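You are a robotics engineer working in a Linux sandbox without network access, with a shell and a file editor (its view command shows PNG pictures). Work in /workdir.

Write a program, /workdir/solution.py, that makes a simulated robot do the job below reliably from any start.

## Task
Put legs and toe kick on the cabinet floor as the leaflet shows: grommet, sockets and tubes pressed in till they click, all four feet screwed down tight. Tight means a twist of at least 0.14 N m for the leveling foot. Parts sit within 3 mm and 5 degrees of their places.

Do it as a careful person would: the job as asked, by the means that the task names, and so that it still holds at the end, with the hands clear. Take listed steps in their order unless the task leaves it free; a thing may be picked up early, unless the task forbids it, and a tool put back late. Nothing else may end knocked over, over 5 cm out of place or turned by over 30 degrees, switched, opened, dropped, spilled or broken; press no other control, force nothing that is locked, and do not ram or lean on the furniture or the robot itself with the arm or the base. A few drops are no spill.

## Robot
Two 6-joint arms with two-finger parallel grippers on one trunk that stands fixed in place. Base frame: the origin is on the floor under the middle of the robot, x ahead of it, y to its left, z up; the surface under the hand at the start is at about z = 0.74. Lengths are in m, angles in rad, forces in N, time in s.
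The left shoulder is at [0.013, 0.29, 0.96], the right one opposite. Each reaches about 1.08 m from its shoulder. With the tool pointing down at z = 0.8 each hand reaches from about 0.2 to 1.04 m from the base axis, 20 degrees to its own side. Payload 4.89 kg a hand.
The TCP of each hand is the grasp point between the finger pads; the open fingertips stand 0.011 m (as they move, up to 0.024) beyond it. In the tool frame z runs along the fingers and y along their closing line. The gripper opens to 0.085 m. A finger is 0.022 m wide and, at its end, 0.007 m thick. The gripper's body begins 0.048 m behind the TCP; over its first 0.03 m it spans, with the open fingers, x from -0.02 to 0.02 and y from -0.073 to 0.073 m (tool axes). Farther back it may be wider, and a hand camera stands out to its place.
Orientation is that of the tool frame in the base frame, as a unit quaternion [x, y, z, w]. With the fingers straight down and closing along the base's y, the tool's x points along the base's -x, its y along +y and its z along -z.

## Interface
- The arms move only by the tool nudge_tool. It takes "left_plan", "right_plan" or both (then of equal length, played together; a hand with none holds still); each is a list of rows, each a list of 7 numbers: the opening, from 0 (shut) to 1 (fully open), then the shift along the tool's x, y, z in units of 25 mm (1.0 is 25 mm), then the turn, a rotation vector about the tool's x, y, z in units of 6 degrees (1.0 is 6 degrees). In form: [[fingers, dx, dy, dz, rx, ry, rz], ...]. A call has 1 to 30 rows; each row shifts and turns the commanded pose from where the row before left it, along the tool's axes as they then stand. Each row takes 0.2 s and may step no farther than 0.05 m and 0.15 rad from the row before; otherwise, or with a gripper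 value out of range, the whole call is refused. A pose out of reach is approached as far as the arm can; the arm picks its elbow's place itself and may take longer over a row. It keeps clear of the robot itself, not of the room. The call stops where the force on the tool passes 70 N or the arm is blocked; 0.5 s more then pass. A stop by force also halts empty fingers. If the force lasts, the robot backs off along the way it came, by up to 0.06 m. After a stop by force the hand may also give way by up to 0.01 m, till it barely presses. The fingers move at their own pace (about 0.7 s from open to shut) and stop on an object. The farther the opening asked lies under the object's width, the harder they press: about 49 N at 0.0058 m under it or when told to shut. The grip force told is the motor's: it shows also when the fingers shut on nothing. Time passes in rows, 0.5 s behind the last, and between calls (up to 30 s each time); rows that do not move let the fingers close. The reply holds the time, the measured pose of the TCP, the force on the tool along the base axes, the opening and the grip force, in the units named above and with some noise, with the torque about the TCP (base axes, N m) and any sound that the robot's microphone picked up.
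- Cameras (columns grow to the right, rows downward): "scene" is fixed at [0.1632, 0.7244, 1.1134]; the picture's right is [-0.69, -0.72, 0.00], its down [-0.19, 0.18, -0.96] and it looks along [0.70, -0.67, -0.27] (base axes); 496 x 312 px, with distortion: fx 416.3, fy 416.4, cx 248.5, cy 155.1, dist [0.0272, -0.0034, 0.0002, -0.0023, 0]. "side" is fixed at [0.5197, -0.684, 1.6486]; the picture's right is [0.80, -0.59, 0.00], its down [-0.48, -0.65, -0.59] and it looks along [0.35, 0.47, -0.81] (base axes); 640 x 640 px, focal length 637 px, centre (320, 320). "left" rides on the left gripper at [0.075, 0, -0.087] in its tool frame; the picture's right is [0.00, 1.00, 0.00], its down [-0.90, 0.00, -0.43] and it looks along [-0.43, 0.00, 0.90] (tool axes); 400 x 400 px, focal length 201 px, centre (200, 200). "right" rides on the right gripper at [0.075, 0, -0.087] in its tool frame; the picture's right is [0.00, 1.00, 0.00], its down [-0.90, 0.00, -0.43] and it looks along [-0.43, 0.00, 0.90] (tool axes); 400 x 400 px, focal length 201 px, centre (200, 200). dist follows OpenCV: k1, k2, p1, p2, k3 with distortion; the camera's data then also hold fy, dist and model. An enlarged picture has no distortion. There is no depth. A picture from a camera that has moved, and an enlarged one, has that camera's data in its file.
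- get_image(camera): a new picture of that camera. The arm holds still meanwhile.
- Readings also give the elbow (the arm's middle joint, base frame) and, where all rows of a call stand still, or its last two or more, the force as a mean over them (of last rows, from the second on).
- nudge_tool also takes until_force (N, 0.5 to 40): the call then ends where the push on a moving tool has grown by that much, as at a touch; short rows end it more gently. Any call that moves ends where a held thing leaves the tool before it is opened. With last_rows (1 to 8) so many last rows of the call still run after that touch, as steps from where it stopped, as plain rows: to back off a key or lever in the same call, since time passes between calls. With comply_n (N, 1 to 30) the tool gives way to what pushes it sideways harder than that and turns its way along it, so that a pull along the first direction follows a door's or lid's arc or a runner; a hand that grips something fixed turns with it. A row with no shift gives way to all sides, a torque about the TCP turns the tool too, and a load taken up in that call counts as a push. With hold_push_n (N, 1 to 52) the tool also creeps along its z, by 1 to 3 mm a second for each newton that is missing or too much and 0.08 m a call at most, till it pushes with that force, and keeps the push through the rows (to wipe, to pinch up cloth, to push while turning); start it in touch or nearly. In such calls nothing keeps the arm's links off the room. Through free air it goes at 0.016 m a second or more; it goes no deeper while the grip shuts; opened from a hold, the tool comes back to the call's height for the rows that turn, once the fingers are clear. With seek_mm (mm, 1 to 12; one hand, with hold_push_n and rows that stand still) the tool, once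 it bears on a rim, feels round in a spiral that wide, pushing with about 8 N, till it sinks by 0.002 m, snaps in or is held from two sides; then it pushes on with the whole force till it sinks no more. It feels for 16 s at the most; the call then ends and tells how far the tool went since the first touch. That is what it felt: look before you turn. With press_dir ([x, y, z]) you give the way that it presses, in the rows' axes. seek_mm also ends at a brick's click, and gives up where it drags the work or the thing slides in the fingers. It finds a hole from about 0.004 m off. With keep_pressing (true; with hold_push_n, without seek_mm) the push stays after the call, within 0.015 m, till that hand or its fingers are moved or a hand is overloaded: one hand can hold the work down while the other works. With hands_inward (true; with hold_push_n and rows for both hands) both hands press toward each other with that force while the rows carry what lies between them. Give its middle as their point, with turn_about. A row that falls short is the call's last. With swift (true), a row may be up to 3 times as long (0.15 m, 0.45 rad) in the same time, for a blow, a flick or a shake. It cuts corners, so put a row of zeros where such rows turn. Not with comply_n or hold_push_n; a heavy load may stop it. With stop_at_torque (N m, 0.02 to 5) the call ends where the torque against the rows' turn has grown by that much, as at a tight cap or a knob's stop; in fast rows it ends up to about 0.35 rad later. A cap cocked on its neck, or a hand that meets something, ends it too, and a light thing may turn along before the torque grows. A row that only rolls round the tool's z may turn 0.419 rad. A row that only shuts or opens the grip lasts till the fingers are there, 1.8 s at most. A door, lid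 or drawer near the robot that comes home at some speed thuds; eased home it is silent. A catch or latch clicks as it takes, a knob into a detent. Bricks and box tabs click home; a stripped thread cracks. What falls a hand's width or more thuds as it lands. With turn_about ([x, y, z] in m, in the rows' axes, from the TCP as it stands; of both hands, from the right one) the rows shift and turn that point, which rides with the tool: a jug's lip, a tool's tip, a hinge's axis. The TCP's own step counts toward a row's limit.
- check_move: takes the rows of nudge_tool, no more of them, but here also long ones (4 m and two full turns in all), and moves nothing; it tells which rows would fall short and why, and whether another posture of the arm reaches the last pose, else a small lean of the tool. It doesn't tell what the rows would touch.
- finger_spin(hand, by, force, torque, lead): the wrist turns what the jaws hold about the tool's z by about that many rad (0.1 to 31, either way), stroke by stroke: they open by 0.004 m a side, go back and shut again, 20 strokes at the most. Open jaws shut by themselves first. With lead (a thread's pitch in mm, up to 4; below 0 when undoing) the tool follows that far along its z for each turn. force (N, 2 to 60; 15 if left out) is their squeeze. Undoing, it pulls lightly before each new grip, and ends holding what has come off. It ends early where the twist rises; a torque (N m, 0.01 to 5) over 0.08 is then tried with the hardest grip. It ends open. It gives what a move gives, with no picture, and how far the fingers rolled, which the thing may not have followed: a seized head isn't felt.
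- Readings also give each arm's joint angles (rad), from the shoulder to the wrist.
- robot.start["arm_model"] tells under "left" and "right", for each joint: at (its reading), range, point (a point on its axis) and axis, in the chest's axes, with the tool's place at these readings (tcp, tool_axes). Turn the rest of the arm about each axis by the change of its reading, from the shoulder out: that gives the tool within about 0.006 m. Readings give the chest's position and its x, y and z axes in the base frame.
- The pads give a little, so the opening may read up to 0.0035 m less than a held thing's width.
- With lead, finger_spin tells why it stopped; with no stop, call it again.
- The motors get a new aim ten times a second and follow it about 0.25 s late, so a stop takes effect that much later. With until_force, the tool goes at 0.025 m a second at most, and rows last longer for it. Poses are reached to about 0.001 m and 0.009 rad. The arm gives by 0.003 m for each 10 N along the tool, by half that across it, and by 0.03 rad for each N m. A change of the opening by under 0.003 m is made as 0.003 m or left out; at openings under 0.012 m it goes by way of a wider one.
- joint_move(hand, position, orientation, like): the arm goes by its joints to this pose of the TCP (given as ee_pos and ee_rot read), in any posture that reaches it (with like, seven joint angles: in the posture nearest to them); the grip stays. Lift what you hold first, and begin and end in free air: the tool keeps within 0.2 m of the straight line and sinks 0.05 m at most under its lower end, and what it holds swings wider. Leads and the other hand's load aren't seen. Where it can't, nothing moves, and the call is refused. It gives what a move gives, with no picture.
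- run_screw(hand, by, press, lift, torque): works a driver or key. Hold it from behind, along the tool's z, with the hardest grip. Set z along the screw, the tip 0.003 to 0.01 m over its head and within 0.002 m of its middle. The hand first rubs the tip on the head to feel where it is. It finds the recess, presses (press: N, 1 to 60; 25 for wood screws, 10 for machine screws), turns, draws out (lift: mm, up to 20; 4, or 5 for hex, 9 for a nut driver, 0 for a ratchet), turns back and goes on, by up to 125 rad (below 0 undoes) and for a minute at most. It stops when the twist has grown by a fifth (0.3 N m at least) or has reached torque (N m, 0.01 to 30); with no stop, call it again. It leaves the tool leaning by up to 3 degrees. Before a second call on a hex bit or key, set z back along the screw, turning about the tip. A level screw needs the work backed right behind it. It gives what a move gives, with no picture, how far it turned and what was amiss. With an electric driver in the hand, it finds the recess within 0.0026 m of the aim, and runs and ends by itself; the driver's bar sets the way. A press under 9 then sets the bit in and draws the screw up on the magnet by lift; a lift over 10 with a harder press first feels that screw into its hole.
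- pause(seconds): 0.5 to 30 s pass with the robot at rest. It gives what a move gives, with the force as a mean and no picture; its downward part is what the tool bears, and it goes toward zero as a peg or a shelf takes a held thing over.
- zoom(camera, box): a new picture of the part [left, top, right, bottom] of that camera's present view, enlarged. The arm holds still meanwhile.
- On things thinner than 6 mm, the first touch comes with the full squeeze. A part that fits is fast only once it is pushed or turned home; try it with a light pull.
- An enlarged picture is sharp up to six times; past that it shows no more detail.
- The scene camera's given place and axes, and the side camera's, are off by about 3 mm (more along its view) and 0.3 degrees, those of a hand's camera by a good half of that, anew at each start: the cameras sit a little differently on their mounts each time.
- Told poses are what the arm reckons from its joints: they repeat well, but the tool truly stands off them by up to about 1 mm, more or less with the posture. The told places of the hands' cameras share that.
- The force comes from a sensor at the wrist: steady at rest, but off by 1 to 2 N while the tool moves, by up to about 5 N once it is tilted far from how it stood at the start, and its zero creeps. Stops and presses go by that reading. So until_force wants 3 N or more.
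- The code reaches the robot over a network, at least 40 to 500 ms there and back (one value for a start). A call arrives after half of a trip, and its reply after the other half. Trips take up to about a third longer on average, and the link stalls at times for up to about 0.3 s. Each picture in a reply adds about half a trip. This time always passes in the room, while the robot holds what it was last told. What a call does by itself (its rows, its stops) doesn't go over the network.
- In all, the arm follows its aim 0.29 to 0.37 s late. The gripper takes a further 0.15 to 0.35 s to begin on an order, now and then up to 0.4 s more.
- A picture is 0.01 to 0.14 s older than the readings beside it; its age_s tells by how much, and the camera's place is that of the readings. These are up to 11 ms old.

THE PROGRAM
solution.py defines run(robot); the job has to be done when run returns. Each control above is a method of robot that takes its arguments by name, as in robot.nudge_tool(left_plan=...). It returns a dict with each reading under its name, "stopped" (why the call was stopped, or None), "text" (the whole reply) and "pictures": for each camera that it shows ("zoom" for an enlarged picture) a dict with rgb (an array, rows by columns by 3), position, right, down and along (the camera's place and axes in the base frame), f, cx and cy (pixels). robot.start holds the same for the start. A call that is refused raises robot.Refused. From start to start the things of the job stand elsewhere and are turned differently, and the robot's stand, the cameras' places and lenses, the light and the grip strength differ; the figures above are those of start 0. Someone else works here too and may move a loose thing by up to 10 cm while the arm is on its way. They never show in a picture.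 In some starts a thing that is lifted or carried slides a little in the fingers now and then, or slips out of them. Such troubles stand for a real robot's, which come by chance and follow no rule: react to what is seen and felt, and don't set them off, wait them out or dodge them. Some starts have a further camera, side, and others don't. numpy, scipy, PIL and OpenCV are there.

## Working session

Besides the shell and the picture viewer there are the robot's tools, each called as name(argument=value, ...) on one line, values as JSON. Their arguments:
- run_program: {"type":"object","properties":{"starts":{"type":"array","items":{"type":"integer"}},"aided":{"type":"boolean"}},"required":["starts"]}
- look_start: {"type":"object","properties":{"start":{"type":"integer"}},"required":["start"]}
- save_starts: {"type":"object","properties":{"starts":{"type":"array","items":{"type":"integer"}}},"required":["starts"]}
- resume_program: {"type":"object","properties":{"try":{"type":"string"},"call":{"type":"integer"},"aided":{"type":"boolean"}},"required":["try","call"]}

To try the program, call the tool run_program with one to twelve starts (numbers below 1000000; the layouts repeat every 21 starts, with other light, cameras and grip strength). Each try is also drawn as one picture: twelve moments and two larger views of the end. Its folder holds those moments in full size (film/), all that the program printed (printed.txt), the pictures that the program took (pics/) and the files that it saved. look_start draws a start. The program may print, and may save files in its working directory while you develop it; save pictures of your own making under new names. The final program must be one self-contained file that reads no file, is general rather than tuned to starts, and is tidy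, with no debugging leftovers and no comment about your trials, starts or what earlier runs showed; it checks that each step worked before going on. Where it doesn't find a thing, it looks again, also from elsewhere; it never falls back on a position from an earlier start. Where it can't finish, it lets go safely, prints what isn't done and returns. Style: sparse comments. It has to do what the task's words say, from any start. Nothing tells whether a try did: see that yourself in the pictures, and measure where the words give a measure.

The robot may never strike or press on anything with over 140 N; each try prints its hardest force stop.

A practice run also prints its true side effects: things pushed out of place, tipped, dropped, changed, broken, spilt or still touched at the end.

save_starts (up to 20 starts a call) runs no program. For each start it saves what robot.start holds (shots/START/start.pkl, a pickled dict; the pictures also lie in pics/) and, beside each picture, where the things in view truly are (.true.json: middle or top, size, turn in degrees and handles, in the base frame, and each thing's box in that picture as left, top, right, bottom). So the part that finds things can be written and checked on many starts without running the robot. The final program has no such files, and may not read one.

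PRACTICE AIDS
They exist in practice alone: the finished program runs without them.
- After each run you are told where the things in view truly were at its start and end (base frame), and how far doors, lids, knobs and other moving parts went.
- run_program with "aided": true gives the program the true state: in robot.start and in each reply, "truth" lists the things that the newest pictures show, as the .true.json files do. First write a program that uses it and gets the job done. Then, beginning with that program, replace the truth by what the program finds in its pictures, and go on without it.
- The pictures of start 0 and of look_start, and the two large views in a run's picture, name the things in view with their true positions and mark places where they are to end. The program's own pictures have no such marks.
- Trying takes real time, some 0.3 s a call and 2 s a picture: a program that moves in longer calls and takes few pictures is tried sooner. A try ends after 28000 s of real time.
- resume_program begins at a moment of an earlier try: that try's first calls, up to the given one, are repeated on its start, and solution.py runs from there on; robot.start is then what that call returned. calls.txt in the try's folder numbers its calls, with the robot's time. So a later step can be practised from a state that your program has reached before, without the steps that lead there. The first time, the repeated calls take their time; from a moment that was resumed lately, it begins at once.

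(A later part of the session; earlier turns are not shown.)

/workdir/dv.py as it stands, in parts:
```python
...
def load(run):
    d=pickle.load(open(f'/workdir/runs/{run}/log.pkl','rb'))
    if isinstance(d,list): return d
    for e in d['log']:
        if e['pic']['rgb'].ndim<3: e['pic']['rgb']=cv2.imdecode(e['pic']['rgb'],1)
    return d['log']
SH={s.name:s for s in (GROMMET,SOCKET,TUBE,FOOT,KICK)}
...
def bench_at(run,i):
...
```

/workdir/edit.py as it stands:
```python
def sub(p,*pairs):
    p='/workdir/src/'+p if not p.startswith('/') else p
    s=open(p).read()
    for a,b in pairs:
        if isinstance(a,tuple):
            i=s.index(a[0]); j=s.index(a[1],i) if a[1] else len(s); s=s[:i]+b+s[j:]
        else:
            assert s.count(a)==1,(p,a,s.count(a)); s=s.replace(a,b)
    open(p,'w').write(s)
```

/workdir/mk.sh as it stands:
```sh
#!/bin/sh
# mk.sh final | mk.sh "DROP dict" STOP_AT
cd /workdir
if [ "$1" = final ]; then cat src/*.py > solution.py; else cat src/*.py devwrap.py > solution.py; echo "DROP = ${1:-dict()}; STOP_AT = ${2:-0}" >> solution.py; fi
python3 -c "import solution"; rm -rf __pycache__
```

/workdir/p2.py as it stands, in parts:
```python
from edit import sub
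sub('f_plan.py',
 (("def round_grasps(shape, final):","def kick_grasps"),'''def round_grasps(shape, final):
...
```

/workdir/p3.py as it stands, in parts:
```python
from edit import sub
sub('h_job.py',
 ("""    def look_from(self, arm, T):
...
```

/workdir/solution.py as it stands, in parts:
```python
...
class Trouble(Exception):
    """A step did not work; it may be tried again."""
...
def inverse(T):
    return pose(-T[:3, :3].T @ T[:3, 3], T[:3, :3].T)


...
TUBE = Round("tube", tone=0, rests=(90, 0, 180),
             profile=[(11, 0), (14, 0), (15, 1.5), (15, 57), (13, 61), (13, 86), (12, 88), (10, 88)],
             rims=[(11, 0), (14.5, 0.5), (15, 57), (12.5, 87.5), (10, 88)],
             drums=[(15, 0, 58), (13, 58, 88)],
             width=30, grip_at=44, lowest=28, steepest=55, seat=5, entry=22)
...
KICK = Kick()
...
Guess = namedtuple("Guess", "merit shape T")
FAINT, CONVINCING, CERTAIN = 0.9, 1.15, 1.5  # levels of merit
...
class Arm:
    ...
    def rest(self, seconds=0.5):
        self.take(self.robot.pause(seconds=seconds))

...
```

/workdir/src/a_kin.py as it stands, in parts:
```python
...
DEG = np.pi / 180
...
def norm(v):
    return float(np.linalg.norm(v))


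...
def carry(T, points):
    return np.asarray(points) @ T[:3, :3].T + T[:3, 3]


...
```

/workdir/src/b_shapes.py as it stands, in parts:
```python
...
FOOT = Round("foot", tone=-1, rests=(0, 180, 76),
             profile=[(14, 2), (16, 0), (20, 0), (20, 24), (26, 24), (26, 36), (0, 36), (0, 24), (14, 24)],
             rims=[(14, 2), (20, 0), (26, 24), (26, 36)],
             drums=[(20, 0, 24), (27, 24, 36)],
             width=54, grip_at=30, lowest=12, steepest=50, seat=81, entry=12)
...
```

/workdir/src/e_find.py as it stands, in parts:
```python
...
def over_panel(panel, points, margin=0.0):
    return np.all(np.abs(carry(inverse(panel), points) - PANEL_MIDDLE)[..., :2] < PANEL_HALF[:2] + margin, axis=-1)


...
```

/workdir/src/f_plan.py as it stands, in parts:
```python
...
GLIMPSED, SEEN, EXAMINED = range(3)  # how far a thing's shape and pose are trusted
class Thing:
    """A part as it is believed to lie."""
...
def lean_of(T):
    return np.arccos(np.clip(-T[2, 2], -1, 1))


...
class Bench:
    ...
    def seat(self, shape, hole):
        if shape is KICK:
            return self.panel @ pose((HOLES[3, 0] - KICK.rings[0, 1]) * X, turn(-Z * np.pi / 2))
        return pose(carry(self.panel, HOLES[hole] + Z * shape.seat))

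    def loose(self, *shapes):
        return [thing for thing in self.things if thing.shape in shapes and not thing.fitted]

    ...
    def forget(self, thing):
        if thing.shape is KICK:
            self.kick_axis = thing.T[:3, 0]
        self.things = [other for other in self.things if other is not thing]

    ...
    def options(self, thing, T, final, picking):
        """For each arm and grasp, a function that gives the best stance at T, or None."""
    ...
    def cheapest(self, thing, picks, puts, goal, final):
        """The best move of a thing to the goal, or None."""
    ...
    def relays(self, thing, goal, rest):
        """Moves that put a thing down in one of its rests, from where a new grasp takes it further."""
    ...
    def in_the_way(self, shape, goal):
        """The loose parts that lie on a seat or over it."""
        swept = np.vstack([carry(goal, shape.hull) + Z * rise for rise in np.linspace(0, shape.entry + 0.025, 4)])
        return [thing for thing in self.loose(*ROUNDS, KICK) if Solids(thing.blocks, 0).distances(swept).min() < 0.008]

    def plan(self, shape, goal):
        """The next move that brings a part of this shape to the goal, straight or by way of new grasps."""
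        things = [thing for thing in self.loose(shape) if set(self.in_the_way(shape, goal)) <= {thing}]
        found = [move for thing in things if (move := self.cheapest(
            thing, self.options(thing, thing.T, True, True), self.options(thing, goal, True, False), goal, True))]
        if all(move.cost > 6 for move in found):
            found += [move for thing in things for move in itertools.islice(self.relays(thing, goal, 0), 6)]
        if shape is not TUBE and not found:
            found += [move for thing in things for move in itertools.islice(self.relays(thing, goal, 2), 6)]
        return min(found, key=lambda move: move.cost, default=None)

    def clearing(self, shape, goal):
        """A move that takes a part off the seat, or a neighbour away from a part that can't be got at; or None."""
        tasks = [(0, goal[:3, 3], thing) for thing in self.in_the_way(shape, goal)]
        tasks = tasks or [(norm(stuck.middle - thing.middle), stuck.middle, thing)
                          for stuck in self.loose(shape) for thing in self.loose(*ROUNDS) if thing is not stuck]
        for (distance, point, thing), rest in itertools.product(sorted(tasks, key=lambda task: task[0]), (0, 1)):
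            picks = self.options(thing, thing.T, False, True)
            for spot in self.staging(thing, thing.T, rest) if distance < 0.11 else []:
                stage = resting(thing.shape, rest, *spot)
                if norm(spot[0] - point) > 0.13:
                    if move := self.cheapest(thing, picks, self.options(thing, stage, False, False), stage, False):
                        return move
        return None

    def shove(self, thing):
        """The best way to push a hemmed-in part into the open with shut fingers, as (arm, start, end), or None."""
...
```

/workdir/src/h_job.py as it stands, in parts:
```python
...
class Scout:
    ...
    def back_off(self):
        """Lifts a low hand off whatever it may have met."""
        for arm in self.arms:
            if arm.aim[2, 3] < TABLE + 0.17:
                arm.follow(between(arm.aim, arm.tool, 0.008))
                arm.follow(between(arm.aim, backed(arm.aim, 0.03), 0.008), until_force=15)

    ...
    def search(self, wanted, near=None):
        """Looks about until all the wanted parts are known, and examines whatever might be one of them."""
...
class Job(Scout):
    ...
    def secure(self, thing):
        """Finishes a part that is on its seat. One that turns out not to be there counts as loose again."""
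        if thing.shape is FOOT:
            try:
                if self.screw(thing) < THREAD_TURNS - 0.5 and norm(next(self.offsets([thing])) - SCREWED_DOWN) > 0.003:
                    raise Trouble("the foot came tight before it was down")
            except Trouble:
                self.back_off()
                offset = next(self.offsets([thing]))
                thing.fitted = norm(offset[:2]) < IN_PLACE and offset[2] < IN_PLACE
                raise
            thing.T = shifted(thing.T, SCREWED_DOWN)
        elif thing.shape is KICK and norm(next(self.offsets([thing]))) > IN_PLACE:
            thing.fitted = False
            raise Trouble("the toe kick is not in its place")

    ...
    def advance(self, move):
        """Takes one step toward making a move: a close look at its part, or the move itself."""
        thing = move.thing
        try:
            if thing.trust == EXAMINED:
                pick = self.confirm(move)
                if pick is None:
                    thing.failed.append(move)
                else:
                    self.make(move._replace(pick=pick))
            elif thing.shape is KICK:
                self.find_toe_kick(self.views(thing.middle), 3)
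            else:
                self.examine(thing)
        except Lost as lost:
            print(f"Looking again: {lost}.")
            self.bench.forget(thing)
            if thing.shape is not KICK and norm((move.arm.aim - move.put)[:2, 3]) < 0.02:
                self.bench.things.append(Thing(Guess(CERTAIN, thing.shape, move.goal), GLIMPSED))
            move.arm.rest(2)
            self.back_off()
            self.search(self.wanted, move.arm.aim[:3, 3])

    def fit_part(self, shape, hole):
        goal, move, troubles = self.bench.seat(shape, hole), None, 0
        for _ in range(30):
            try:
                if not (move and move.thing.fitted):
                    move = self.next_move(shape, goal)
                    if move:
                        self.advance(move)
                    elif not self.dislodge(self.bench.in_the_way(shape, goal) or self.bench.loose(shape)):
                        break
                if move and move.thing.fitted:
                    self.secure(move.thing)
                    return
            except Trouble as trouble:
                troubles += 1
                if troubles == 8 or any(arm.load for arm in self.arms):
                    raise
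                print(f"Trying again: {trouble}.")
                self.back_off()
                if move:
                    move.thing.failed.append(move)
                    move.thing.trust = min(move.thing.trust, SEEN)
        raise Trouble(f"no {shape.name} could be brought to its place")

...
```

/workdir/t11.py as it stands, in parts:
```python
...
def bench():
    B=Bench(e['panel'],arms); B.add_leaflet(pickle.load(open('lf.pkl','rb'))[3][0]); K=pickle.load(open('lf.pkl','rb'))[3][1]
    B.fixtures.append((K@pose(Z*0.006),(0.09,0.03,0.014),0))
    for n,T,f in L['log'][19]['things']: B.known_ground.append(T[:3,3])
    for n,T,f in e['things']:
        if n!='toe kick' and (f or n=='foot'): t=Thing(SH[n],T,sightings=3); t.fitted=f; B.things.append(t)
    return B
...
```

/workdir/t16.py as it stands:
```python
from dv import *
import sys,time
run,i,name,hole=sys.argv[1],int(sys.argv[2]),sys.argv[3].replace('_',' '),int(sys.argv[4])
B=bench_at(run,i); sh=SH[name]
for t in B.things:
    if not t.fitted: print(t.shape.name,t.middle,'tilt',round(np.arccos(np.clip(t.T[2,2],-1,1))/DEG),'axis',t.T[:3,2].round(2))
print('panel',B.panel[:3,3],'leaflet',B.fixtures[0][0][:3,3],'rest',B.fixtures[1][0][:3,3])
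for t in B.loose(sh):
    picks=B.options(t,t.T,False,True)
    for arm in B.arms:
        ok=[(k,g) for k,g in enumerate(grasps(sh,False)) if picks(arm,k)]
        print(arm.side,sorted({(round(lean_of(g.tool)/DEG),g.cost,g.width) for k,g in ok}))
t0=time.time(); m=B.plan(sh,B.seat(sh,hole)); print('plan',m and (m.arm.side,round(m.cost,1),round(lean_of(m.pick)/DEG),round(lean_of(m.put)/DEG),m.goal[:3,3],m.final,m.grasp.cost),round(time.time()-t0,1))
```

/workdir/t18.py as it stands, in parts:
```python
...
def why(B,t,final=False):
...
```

View /workdir/view/a.png

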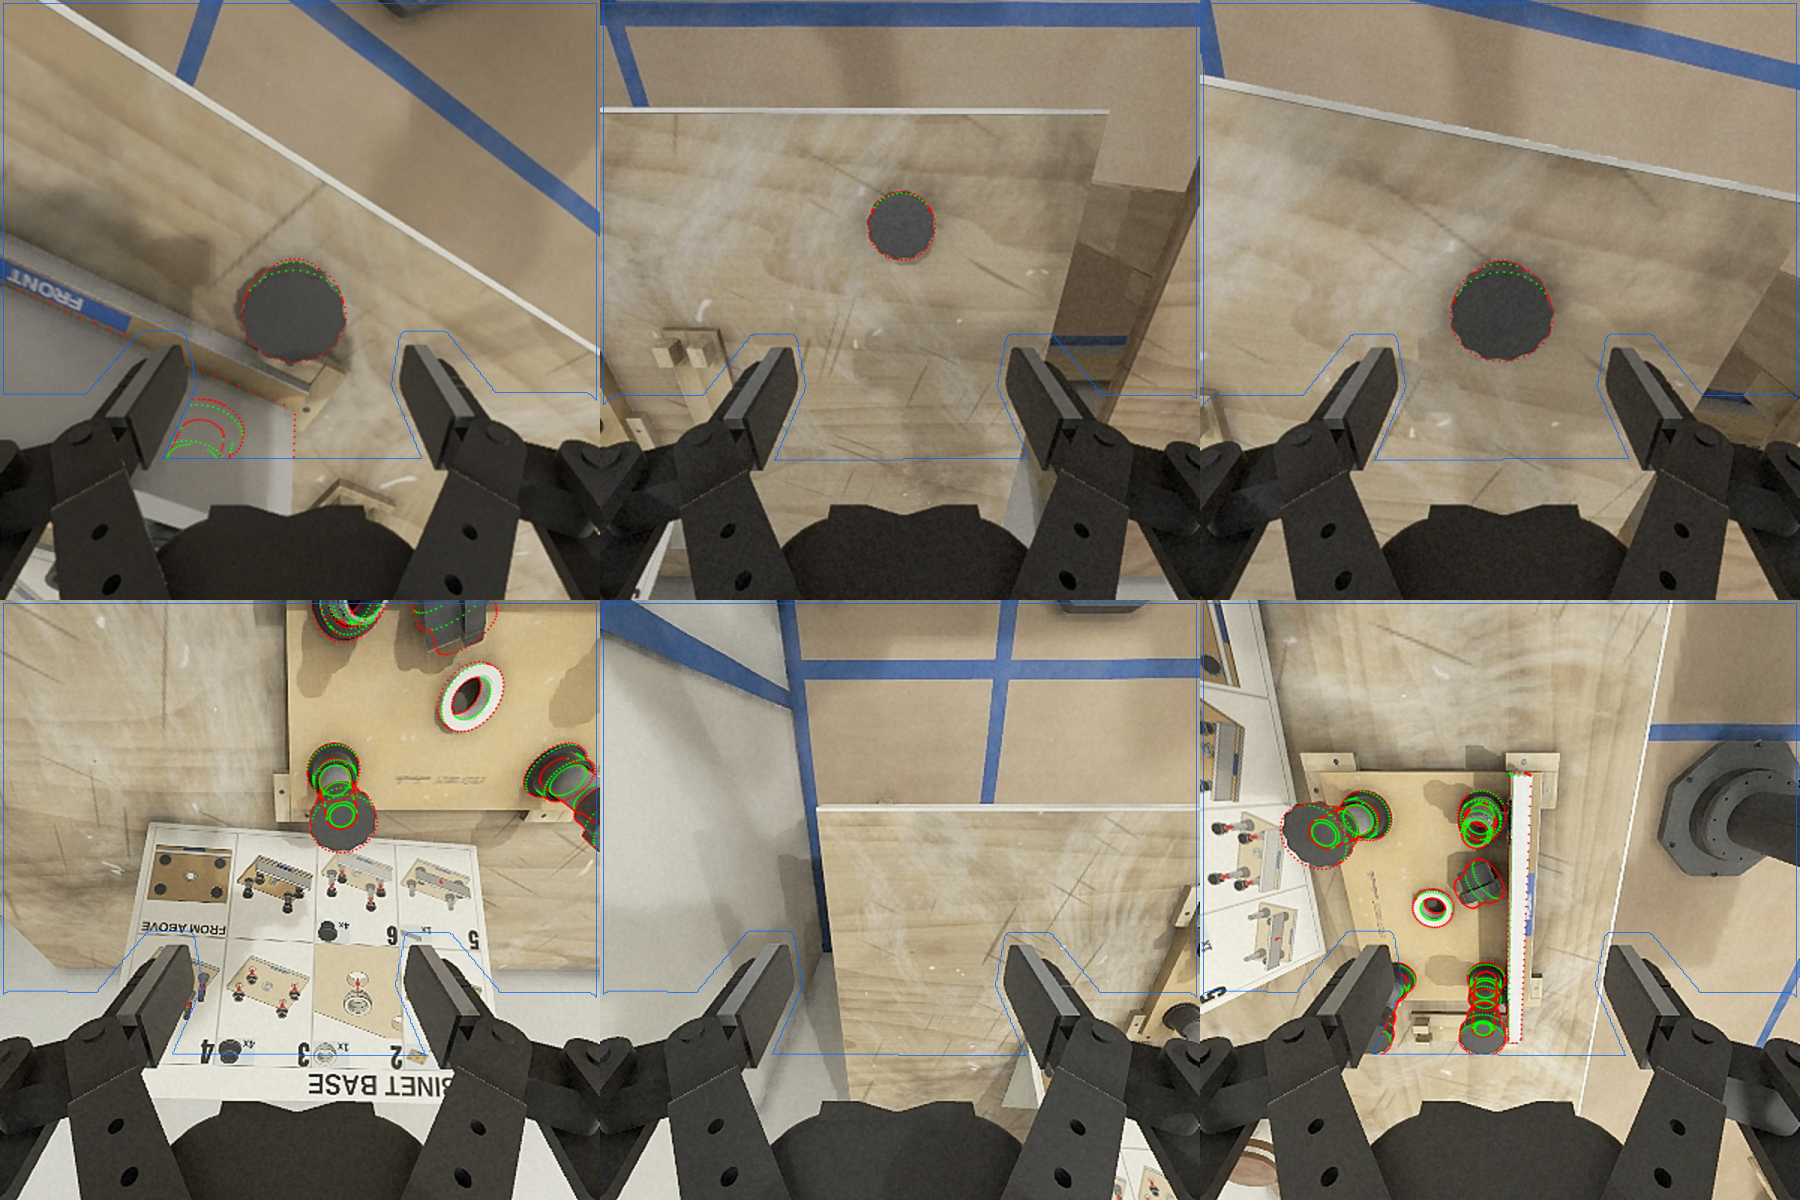

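```bash
cd /workdir && awk '/LOOK/{l=$NF} /= plan|DONE foot/{print l,$0}' runs/017_start106/trace.txt | tail -12 | cut -c1-130; cat > t32.py <<'EOF'
from dv import *
import sys,time
run,i,hole=sys.argv[1],int(sys.argv[2]),int(sys.argv[3]); p=np.array(eval(sys.argv[4]))
B=bench_at(run,i)
keep=min(B.loose(FOOT),key=lambda t:norm(t.middle-p))
for t in B.loose(FOOT):
    if t is not keep: t.fitted=True
print(keep.middle,keep.T[2,2],'panel',B.panel[:3,3],'leaflet',B.fixtures[0][0][:3,3])
t0=time.time(); m=B.plan(FOOT,B.seat(FOOT,hole)); print('plan',m and (m.arm.side,round(m.cost,1),round(lean_of(m.pick)/DEG),round(lean_of(m.put)/DEG),m.goal[:3,3],m.final,m.grasp.cost),round(time.time()-t0,1))
s=B.shove(keep); print('shove',s and (s[0].side,s[1][:3,3],s[2][:3,3]))
import t18; t18.why(B,keep)
EOF
python3 t32.py 017_start106 64 1 0.98,0.03,0.758 | cut -c1-700;  python3 t32.py 017_start109 351 4 0.826,-0.043,0.781 | cut -c1-900
```

```text
60 [1067.5 #517] = plan left foot at [0.665 0.277 0.758] tr2 cost 0.4 lean 10>10 open 0.074 gc 0.0 to [0.9006 0.0646 0.8397] final
64 [1125.1 #542] = plan left foot at [0.893 0.34  0.758] tr1 cost 0.9 lean 10>10 open 0.074 gc 0.0 to [0.9006 0.0646 0.8397] final
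65 [1142.2 #545] = plan left foot at [0.893 0.34  0.758] tr2 cost 0.4 lean 10>10 open 0.074 gc 0.0 to [0.9006 0.0646 0.8397] final
66 [1386.2 #676] DONE foot 1
66 [1386.2 #676] = plan right foot at [0.656 0.071 0.758] tr1 cost 0.6 lean 0>0 open 0.074 gc 0.0 to [ 0.9001 -0.1654  0.8395] fin
67 [1396.0 #680] = plan right foot at [0.656 0.071 0.758] tr2 cost 0.1 lean 0>0 open 0.074 gc 0.0 to [ 0.9001 -0.1654  0.8395] fin
68 [1599.0 #767] DONE foot 2
68 [1599.0 #767] = plan left foot at [0.675 0.438 0.758] tr1 cost 0.5 lean 0>0 open 0.074 gc 0.0 to [0.7706 0.0649 0.8396] final=T
69 [1612.4 #771] = plan left foot at [0.674 0.438 0.758] tr2 cost 0.0 lean 0>0 open 0.074 gc 0.0 to [0.7706 0.0649 0.8396] final=T
70 [1803.9 #854] DONE foot 3
70 [1803.9 #854] = plan None
87 [1906.4 #909] = plan None
[0.9006 0.0646 0.8577] 1.0 panel [ 0.8354 -0.0502  0.7586] leaflet [ 1.0907 -0.068   0.8712]
plan ('left', np.float64(0.9), 10, 10, array([0.9006, 0.0646, 0.8397]), True, 0.0) 1.5
shove None
left 0/1.2:reach36 10/1.2:room014,hover3,reach19[19] 10/1.2:reach21,hover3,room012[19] 20/1.2:room016,hover1,reach19[19] 20/1.2:reach21,room014,hover1[19] 28/1.2:room016,hover1,reach19[19] 28/1.2:reach21,room014,hover1[19] 36/1.2:room017,reach19[19] 36/1.2:reach21,room015[19] 45/1.2:room017,reach19[19] 45/1.2:reach21,room015[19] 54/1.2:room016,room21,reach19[19] 54/1.2:reach21,room014,room21[19] 0/4.2:reach36
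right 0/1.2:reach36 10/1.2:reach36 10/1.2:reach36 20/1.2:room07,hover2,reach27[19] 20/1.2:reach29,hover2,room05[19] 28/1.2:room011,reach25[19] 28/1.2:reach27,room09[19] 36/1.2:room013,reach23[19] 36/1.2:reach25,room011[19] 45/1.2:room013,reach23[19] 45/1.2:reach25,room011[19] 54/1.2:room013,reach23[19] 54/1.2:reach26,room010[19] 0/4.2:reach36
[ 0.8251 -0.0398  0.7826] 0.24192189559966762 panel [ 0.8847 -0.0009  0.7578] leaflet [ 1.1105 -0.1337  0.8712]
plan None 0.4
shove None
left 20/1.2:room05[-25] 20/1.2:floor5 28/1.2:room05[-18] 28/1.2:room05[-18] 36/1.2:room04,room11[-19] 36/1.2:room04,room11[-19] 45/1.2:room04,room31[-18] 45/1.2:room04,room31[-18] 54/1.2:room04,room11[-18] 54/1.2:room04,room11[-18] 70/1.7:room04,reach1[-18] 70/1.7:room04,reach1[-18] 90/1.7:room21,room02,reach2[-21] 90/1.7:room21,room02,reach2[-21] 110/1.7:reach4,room31[-13] 110/1.7:reach4,room31[-13] 125/1.7:reach5 125/1.7:reach5 125/2.2:reach5 125/2.2:reach5 135/1.7:reach5 135/1.7:reach5 135/2.2:reach5 135/2.2:reach5 90/4.2:hover1,room02,reach2[-20] 90/4.2:hover1,room02,reach2[-20]
right 20/1.2:room04,reach1[-25] 20/1.2:floor5 28/1.2:room05[-18] 28/1.2:room05[-18] 36/1.2:room04,room11[-19] 36/1.2:room04,room11[-19] 45/1.2:room04,room31[-18] 45/1.2:room04,room31[-18] 54/1.2:room04,room11[-18] 54/1.2:room04,room11[-18] 70/1.7:room05[-13] 70/1.7:room05[-13] 90/1.7:room21,room02,hover1,reach1[-21] 90/1.7:room21,room02,hover1,reach1[-21] 110/1.7:reach5 110/1.7:reach5 125/1.7:reach5 125/1.7:reach5 125/2.2:reach5 125/2.2:reach5 135/1.7:reach5 135/1.7:reach5 135/2.2:reach5 135/2.2:reach5 90/4.2:room21,room02,hover1,reach1[-20] 90/4.2:room21,room02,hover1,reach1[-20]
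```

```bash
cd /workdir && python3 t32.py 017_start106 65 1 0.98,0.03,0.758 | cut -c1-900
```

```text
[0.982  0.0299 0.7575] -0.9999876397201163 panel [ 0.8354 -0.0502  0.7586] leaflet [ 1.0907 -0.068   0.8712]
plan ('right', np.float64(10.3), 36, 53, array([0.6704, 0.2468, 0.7604]), False, 2.2) 9.2
shove None
left 125/1.7:reach27,floor9 125/1.7:floor11,reach25 125/2.2:reach27,room09[-8] 125/2.2:floor11,reach25 135/1.7:reach27,floor9 135/1.7:floor11,reach25 135/2.2:reach27,room05,room14[-11] 135/2.2:room14,room07,reach25[-11] 144/1.7:reach28,floor8 144/1.7:floor10,reach26 144/2.2:reach28,room14,room03,room21[-16] 144/2.2:room21,room14,reach26,room05[-16]
right 125/1.7:reach29,floor7 125/1.7:reach27,floor9 125/2.2:reach29,room21,room05,room11[-18] 125/2.2:reach27,floor9 135/1.7:reach29,floor7 135/1.7:reach27,floor9 135/2.2:reach29,room06,room11[5] 135/2.2:reach27,room21,room06,room12[-5] 144/1.7:reach31,floor5 144/1.7:reach29,floor7 144/2.2:reach31,room05[6] 144/2.2:reach29,room05,room12[6]
```

```bash
cd /workdir && grep -n -A6 'def over_panel' src/*.py && cat > t33.py <<'EOF'
from dv import *
import collections
c=collections.Counter()
for f in sorted(glob.glob('runs/01[67]_start*/log.pkl')):
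    L=pickle.load(open(f,'rb'))['log']
    e=next(x for x in L if sum(n=='foot' for n,T,f in x['things'])>=4)
    for m in (0.05,0.06,0.08):
        c[m]+=sum(over_panel(e['panel'],carry(T,SH[n].middle),m) for n,T,f in e['things'] if n!='toe kick')
print(c)
EOF
python3 t33.py
```

```text
src/e_find.py:7:def over_panel(panel, points, margin=0.0):
src/e_find.py-8-    return np.all(np.abs(carry(inverse(panel), points) - PANEL_MIDDLE)[..., :2] < PANEL_HALF[:2] + margin, axis=-1)
src/e_find.py-9-
src/e_find.py-10-
src/e_find.py-11-def within_range(points):
src/e_find.py-12-    """Whether points lie low over the bench and near enough for a hand to get there."""
src/e_find.py-13-    x, y, z = np.moveaxis(points, -1, 0)
Counter({0.08: np.int64(72), 0.06: np.int64(46), 0.05: np.int64(13)})
```

```bash
cd /workdir && python3 - <<'EOF'
from edit import sub
sub('f_plan.py',
(('''    def plan(self, shape, goal):''','''    def clearing('''),
'''    def best_move(self, things, goal):
        """The next move that brings one of these parts to the goal, straight or by way of new grasps; or None."""
        found = [move for thing in things if (move := self.cheapest(
            thing, self.options(thing, thing.T, True, True), self.options(thing, goal, True, False), goal, True))]
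        if all(move.cost > 6 for move in found):
            found += [move for thing in things for move in itertools.islice(self.relays(thing, goal, 0), 6)]
        if not found:
            found = [move for thing in things if thing.shape is not TUBE
                     for move in itertools.islice(self.relays(thing, goal, 2), 6)]
        return min(found, key=lambda move: move.cost, default=None)

    def plan(self, shape, goal):
        """The next move for a part of this shape. Those that the legs may come to hem in are taken first."""
        things = [thing for thing in self.loose(shape) if set(self.in_the_way(shape, goal)) <= {thing}]
        close = [thing for thing in things if over_panel(self.panel, thing.middle, 0.045)]
        return self.best_move(close, goal) or self.best_move([thing for thing in things if thing not in close], goal)

'''))
sub('h_job.py',
(('''        except Lost as lost:''','''    def fit_part('''),
'''        except Lost as lost:
            print(f"Looking again: {lost}.")
            self.recover(move)

    def recover(self, move):
        """Finds a part that has slipped. Over its seat it may have dropped into place."""
        arm, thing = move.arm, move.thing
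        over_goal = norm((arm.aim - move.put)[:2, 3]) < 0.02
        thing.T = arm.aim @ inverse(move.grasp.tool)
        if over_goal and move.final and thing.shape is KICK:
            thing.T, thing.fitted = move.goal, True
        else:
            self.bench.forget(thing)
        if over_goal and thing.shape is not KICK:
            self.bench.things.append(Thing(Guess(CERTAIN, thing.shape, move.goal), GLIMPSED))
        arm.rest(2)
        self.back_off()
        if not thing.fitted:
            self.search(self.wanted, arm.aim[:3, 3])

'''),
('''            thing.fitted = False
            raise Trouble("the toe kick is not in its place")''','''            thing.fitted, thing.trust = False, GLIMPSED
            raise Trouble("the toe kick is not in its place")'''))
EOF
sed -n '/def advance/,/def fit_part/p' src/h_job.py; python3 t16.py 017_start106 65 foot 1 | tail -1; ./mk.sh final; python3 fake.py | tail -3; awk 'length>120' solution.py
```

```text
    def advance(self, move):
        """Takes one step toward making a move: a close look at its part, or the move itself."""
        thing = move.thing
        try:
            if thing.trust == EXAMINED:
                pick = self.confirm(move)
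                if pick is None:
                    thing.failed.append(move)
                else:
                    self.make(move._replace(pick=pick))
            elif thing.shape is KICK:
                self.find_toe_kick(self.views(thing.middle), 3)
            else:
                self.examine(thing)
        except Lost as lost:
            print(f"Looking again: {lost}.")
            self.recover(move)

    def recover(self, move):
        """Finds a part that has slipped. Over its seat it may have dropped into place."""
        arm, thing = move.arm, move.thing
        over_goal = norm((arm.aim - move.put)[:2, 3]) < 0.02
        thing.T = arm.aim @ inverse(move.grasp.tool)
        if over_goal and move.final and thing.shape is KICK:
            thing.T, thing.fitted = move.goal, True
        else:
            self.bench.forget(thing)
        if over_goal and thing.shape is not KICK:
            self.bench.things.append(Thing(Guess(CERTAIN, thing.shape, move.goal), GLIMPSED))
        arm.rest(2)
        self.back_off()
        if not thing.fitted:
            self.search(self.wanted, arm.aim[:3, 3])

    def fit_part(self, shape, hole):
plan ('right', np.float64(10.3), 36, 53, array([0.6704, 0.2468, 0.7604]), False, 2.2) 8.9
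attrs never read set()
attrs unknown {'_replace'}
long lines []
```

```bash
cd /workdir && cp -r src old/src_018 && ./mk.sh final && tail -15 solution.py && wc -l solution.py
```

```text
                    arm.let_go(opening)
        for arm in sorted(self.arms, key=lambda arm: -gap(arm.aim, arm.home)[0]):
            with contextlib.suppress(Trouble):
                self.park(arm)


def run(robot):
    job = Job(robot)
    try:
        job.work()
    except Trouble as trouble:
        print(f"Stopped: {trouble}.")
    job.stand_down()
    for shape, hole in job.to_do:
        print(f"Not done: the {shape.name}{HOLE_NAMES[hole]}.")
1946 solution.py
```

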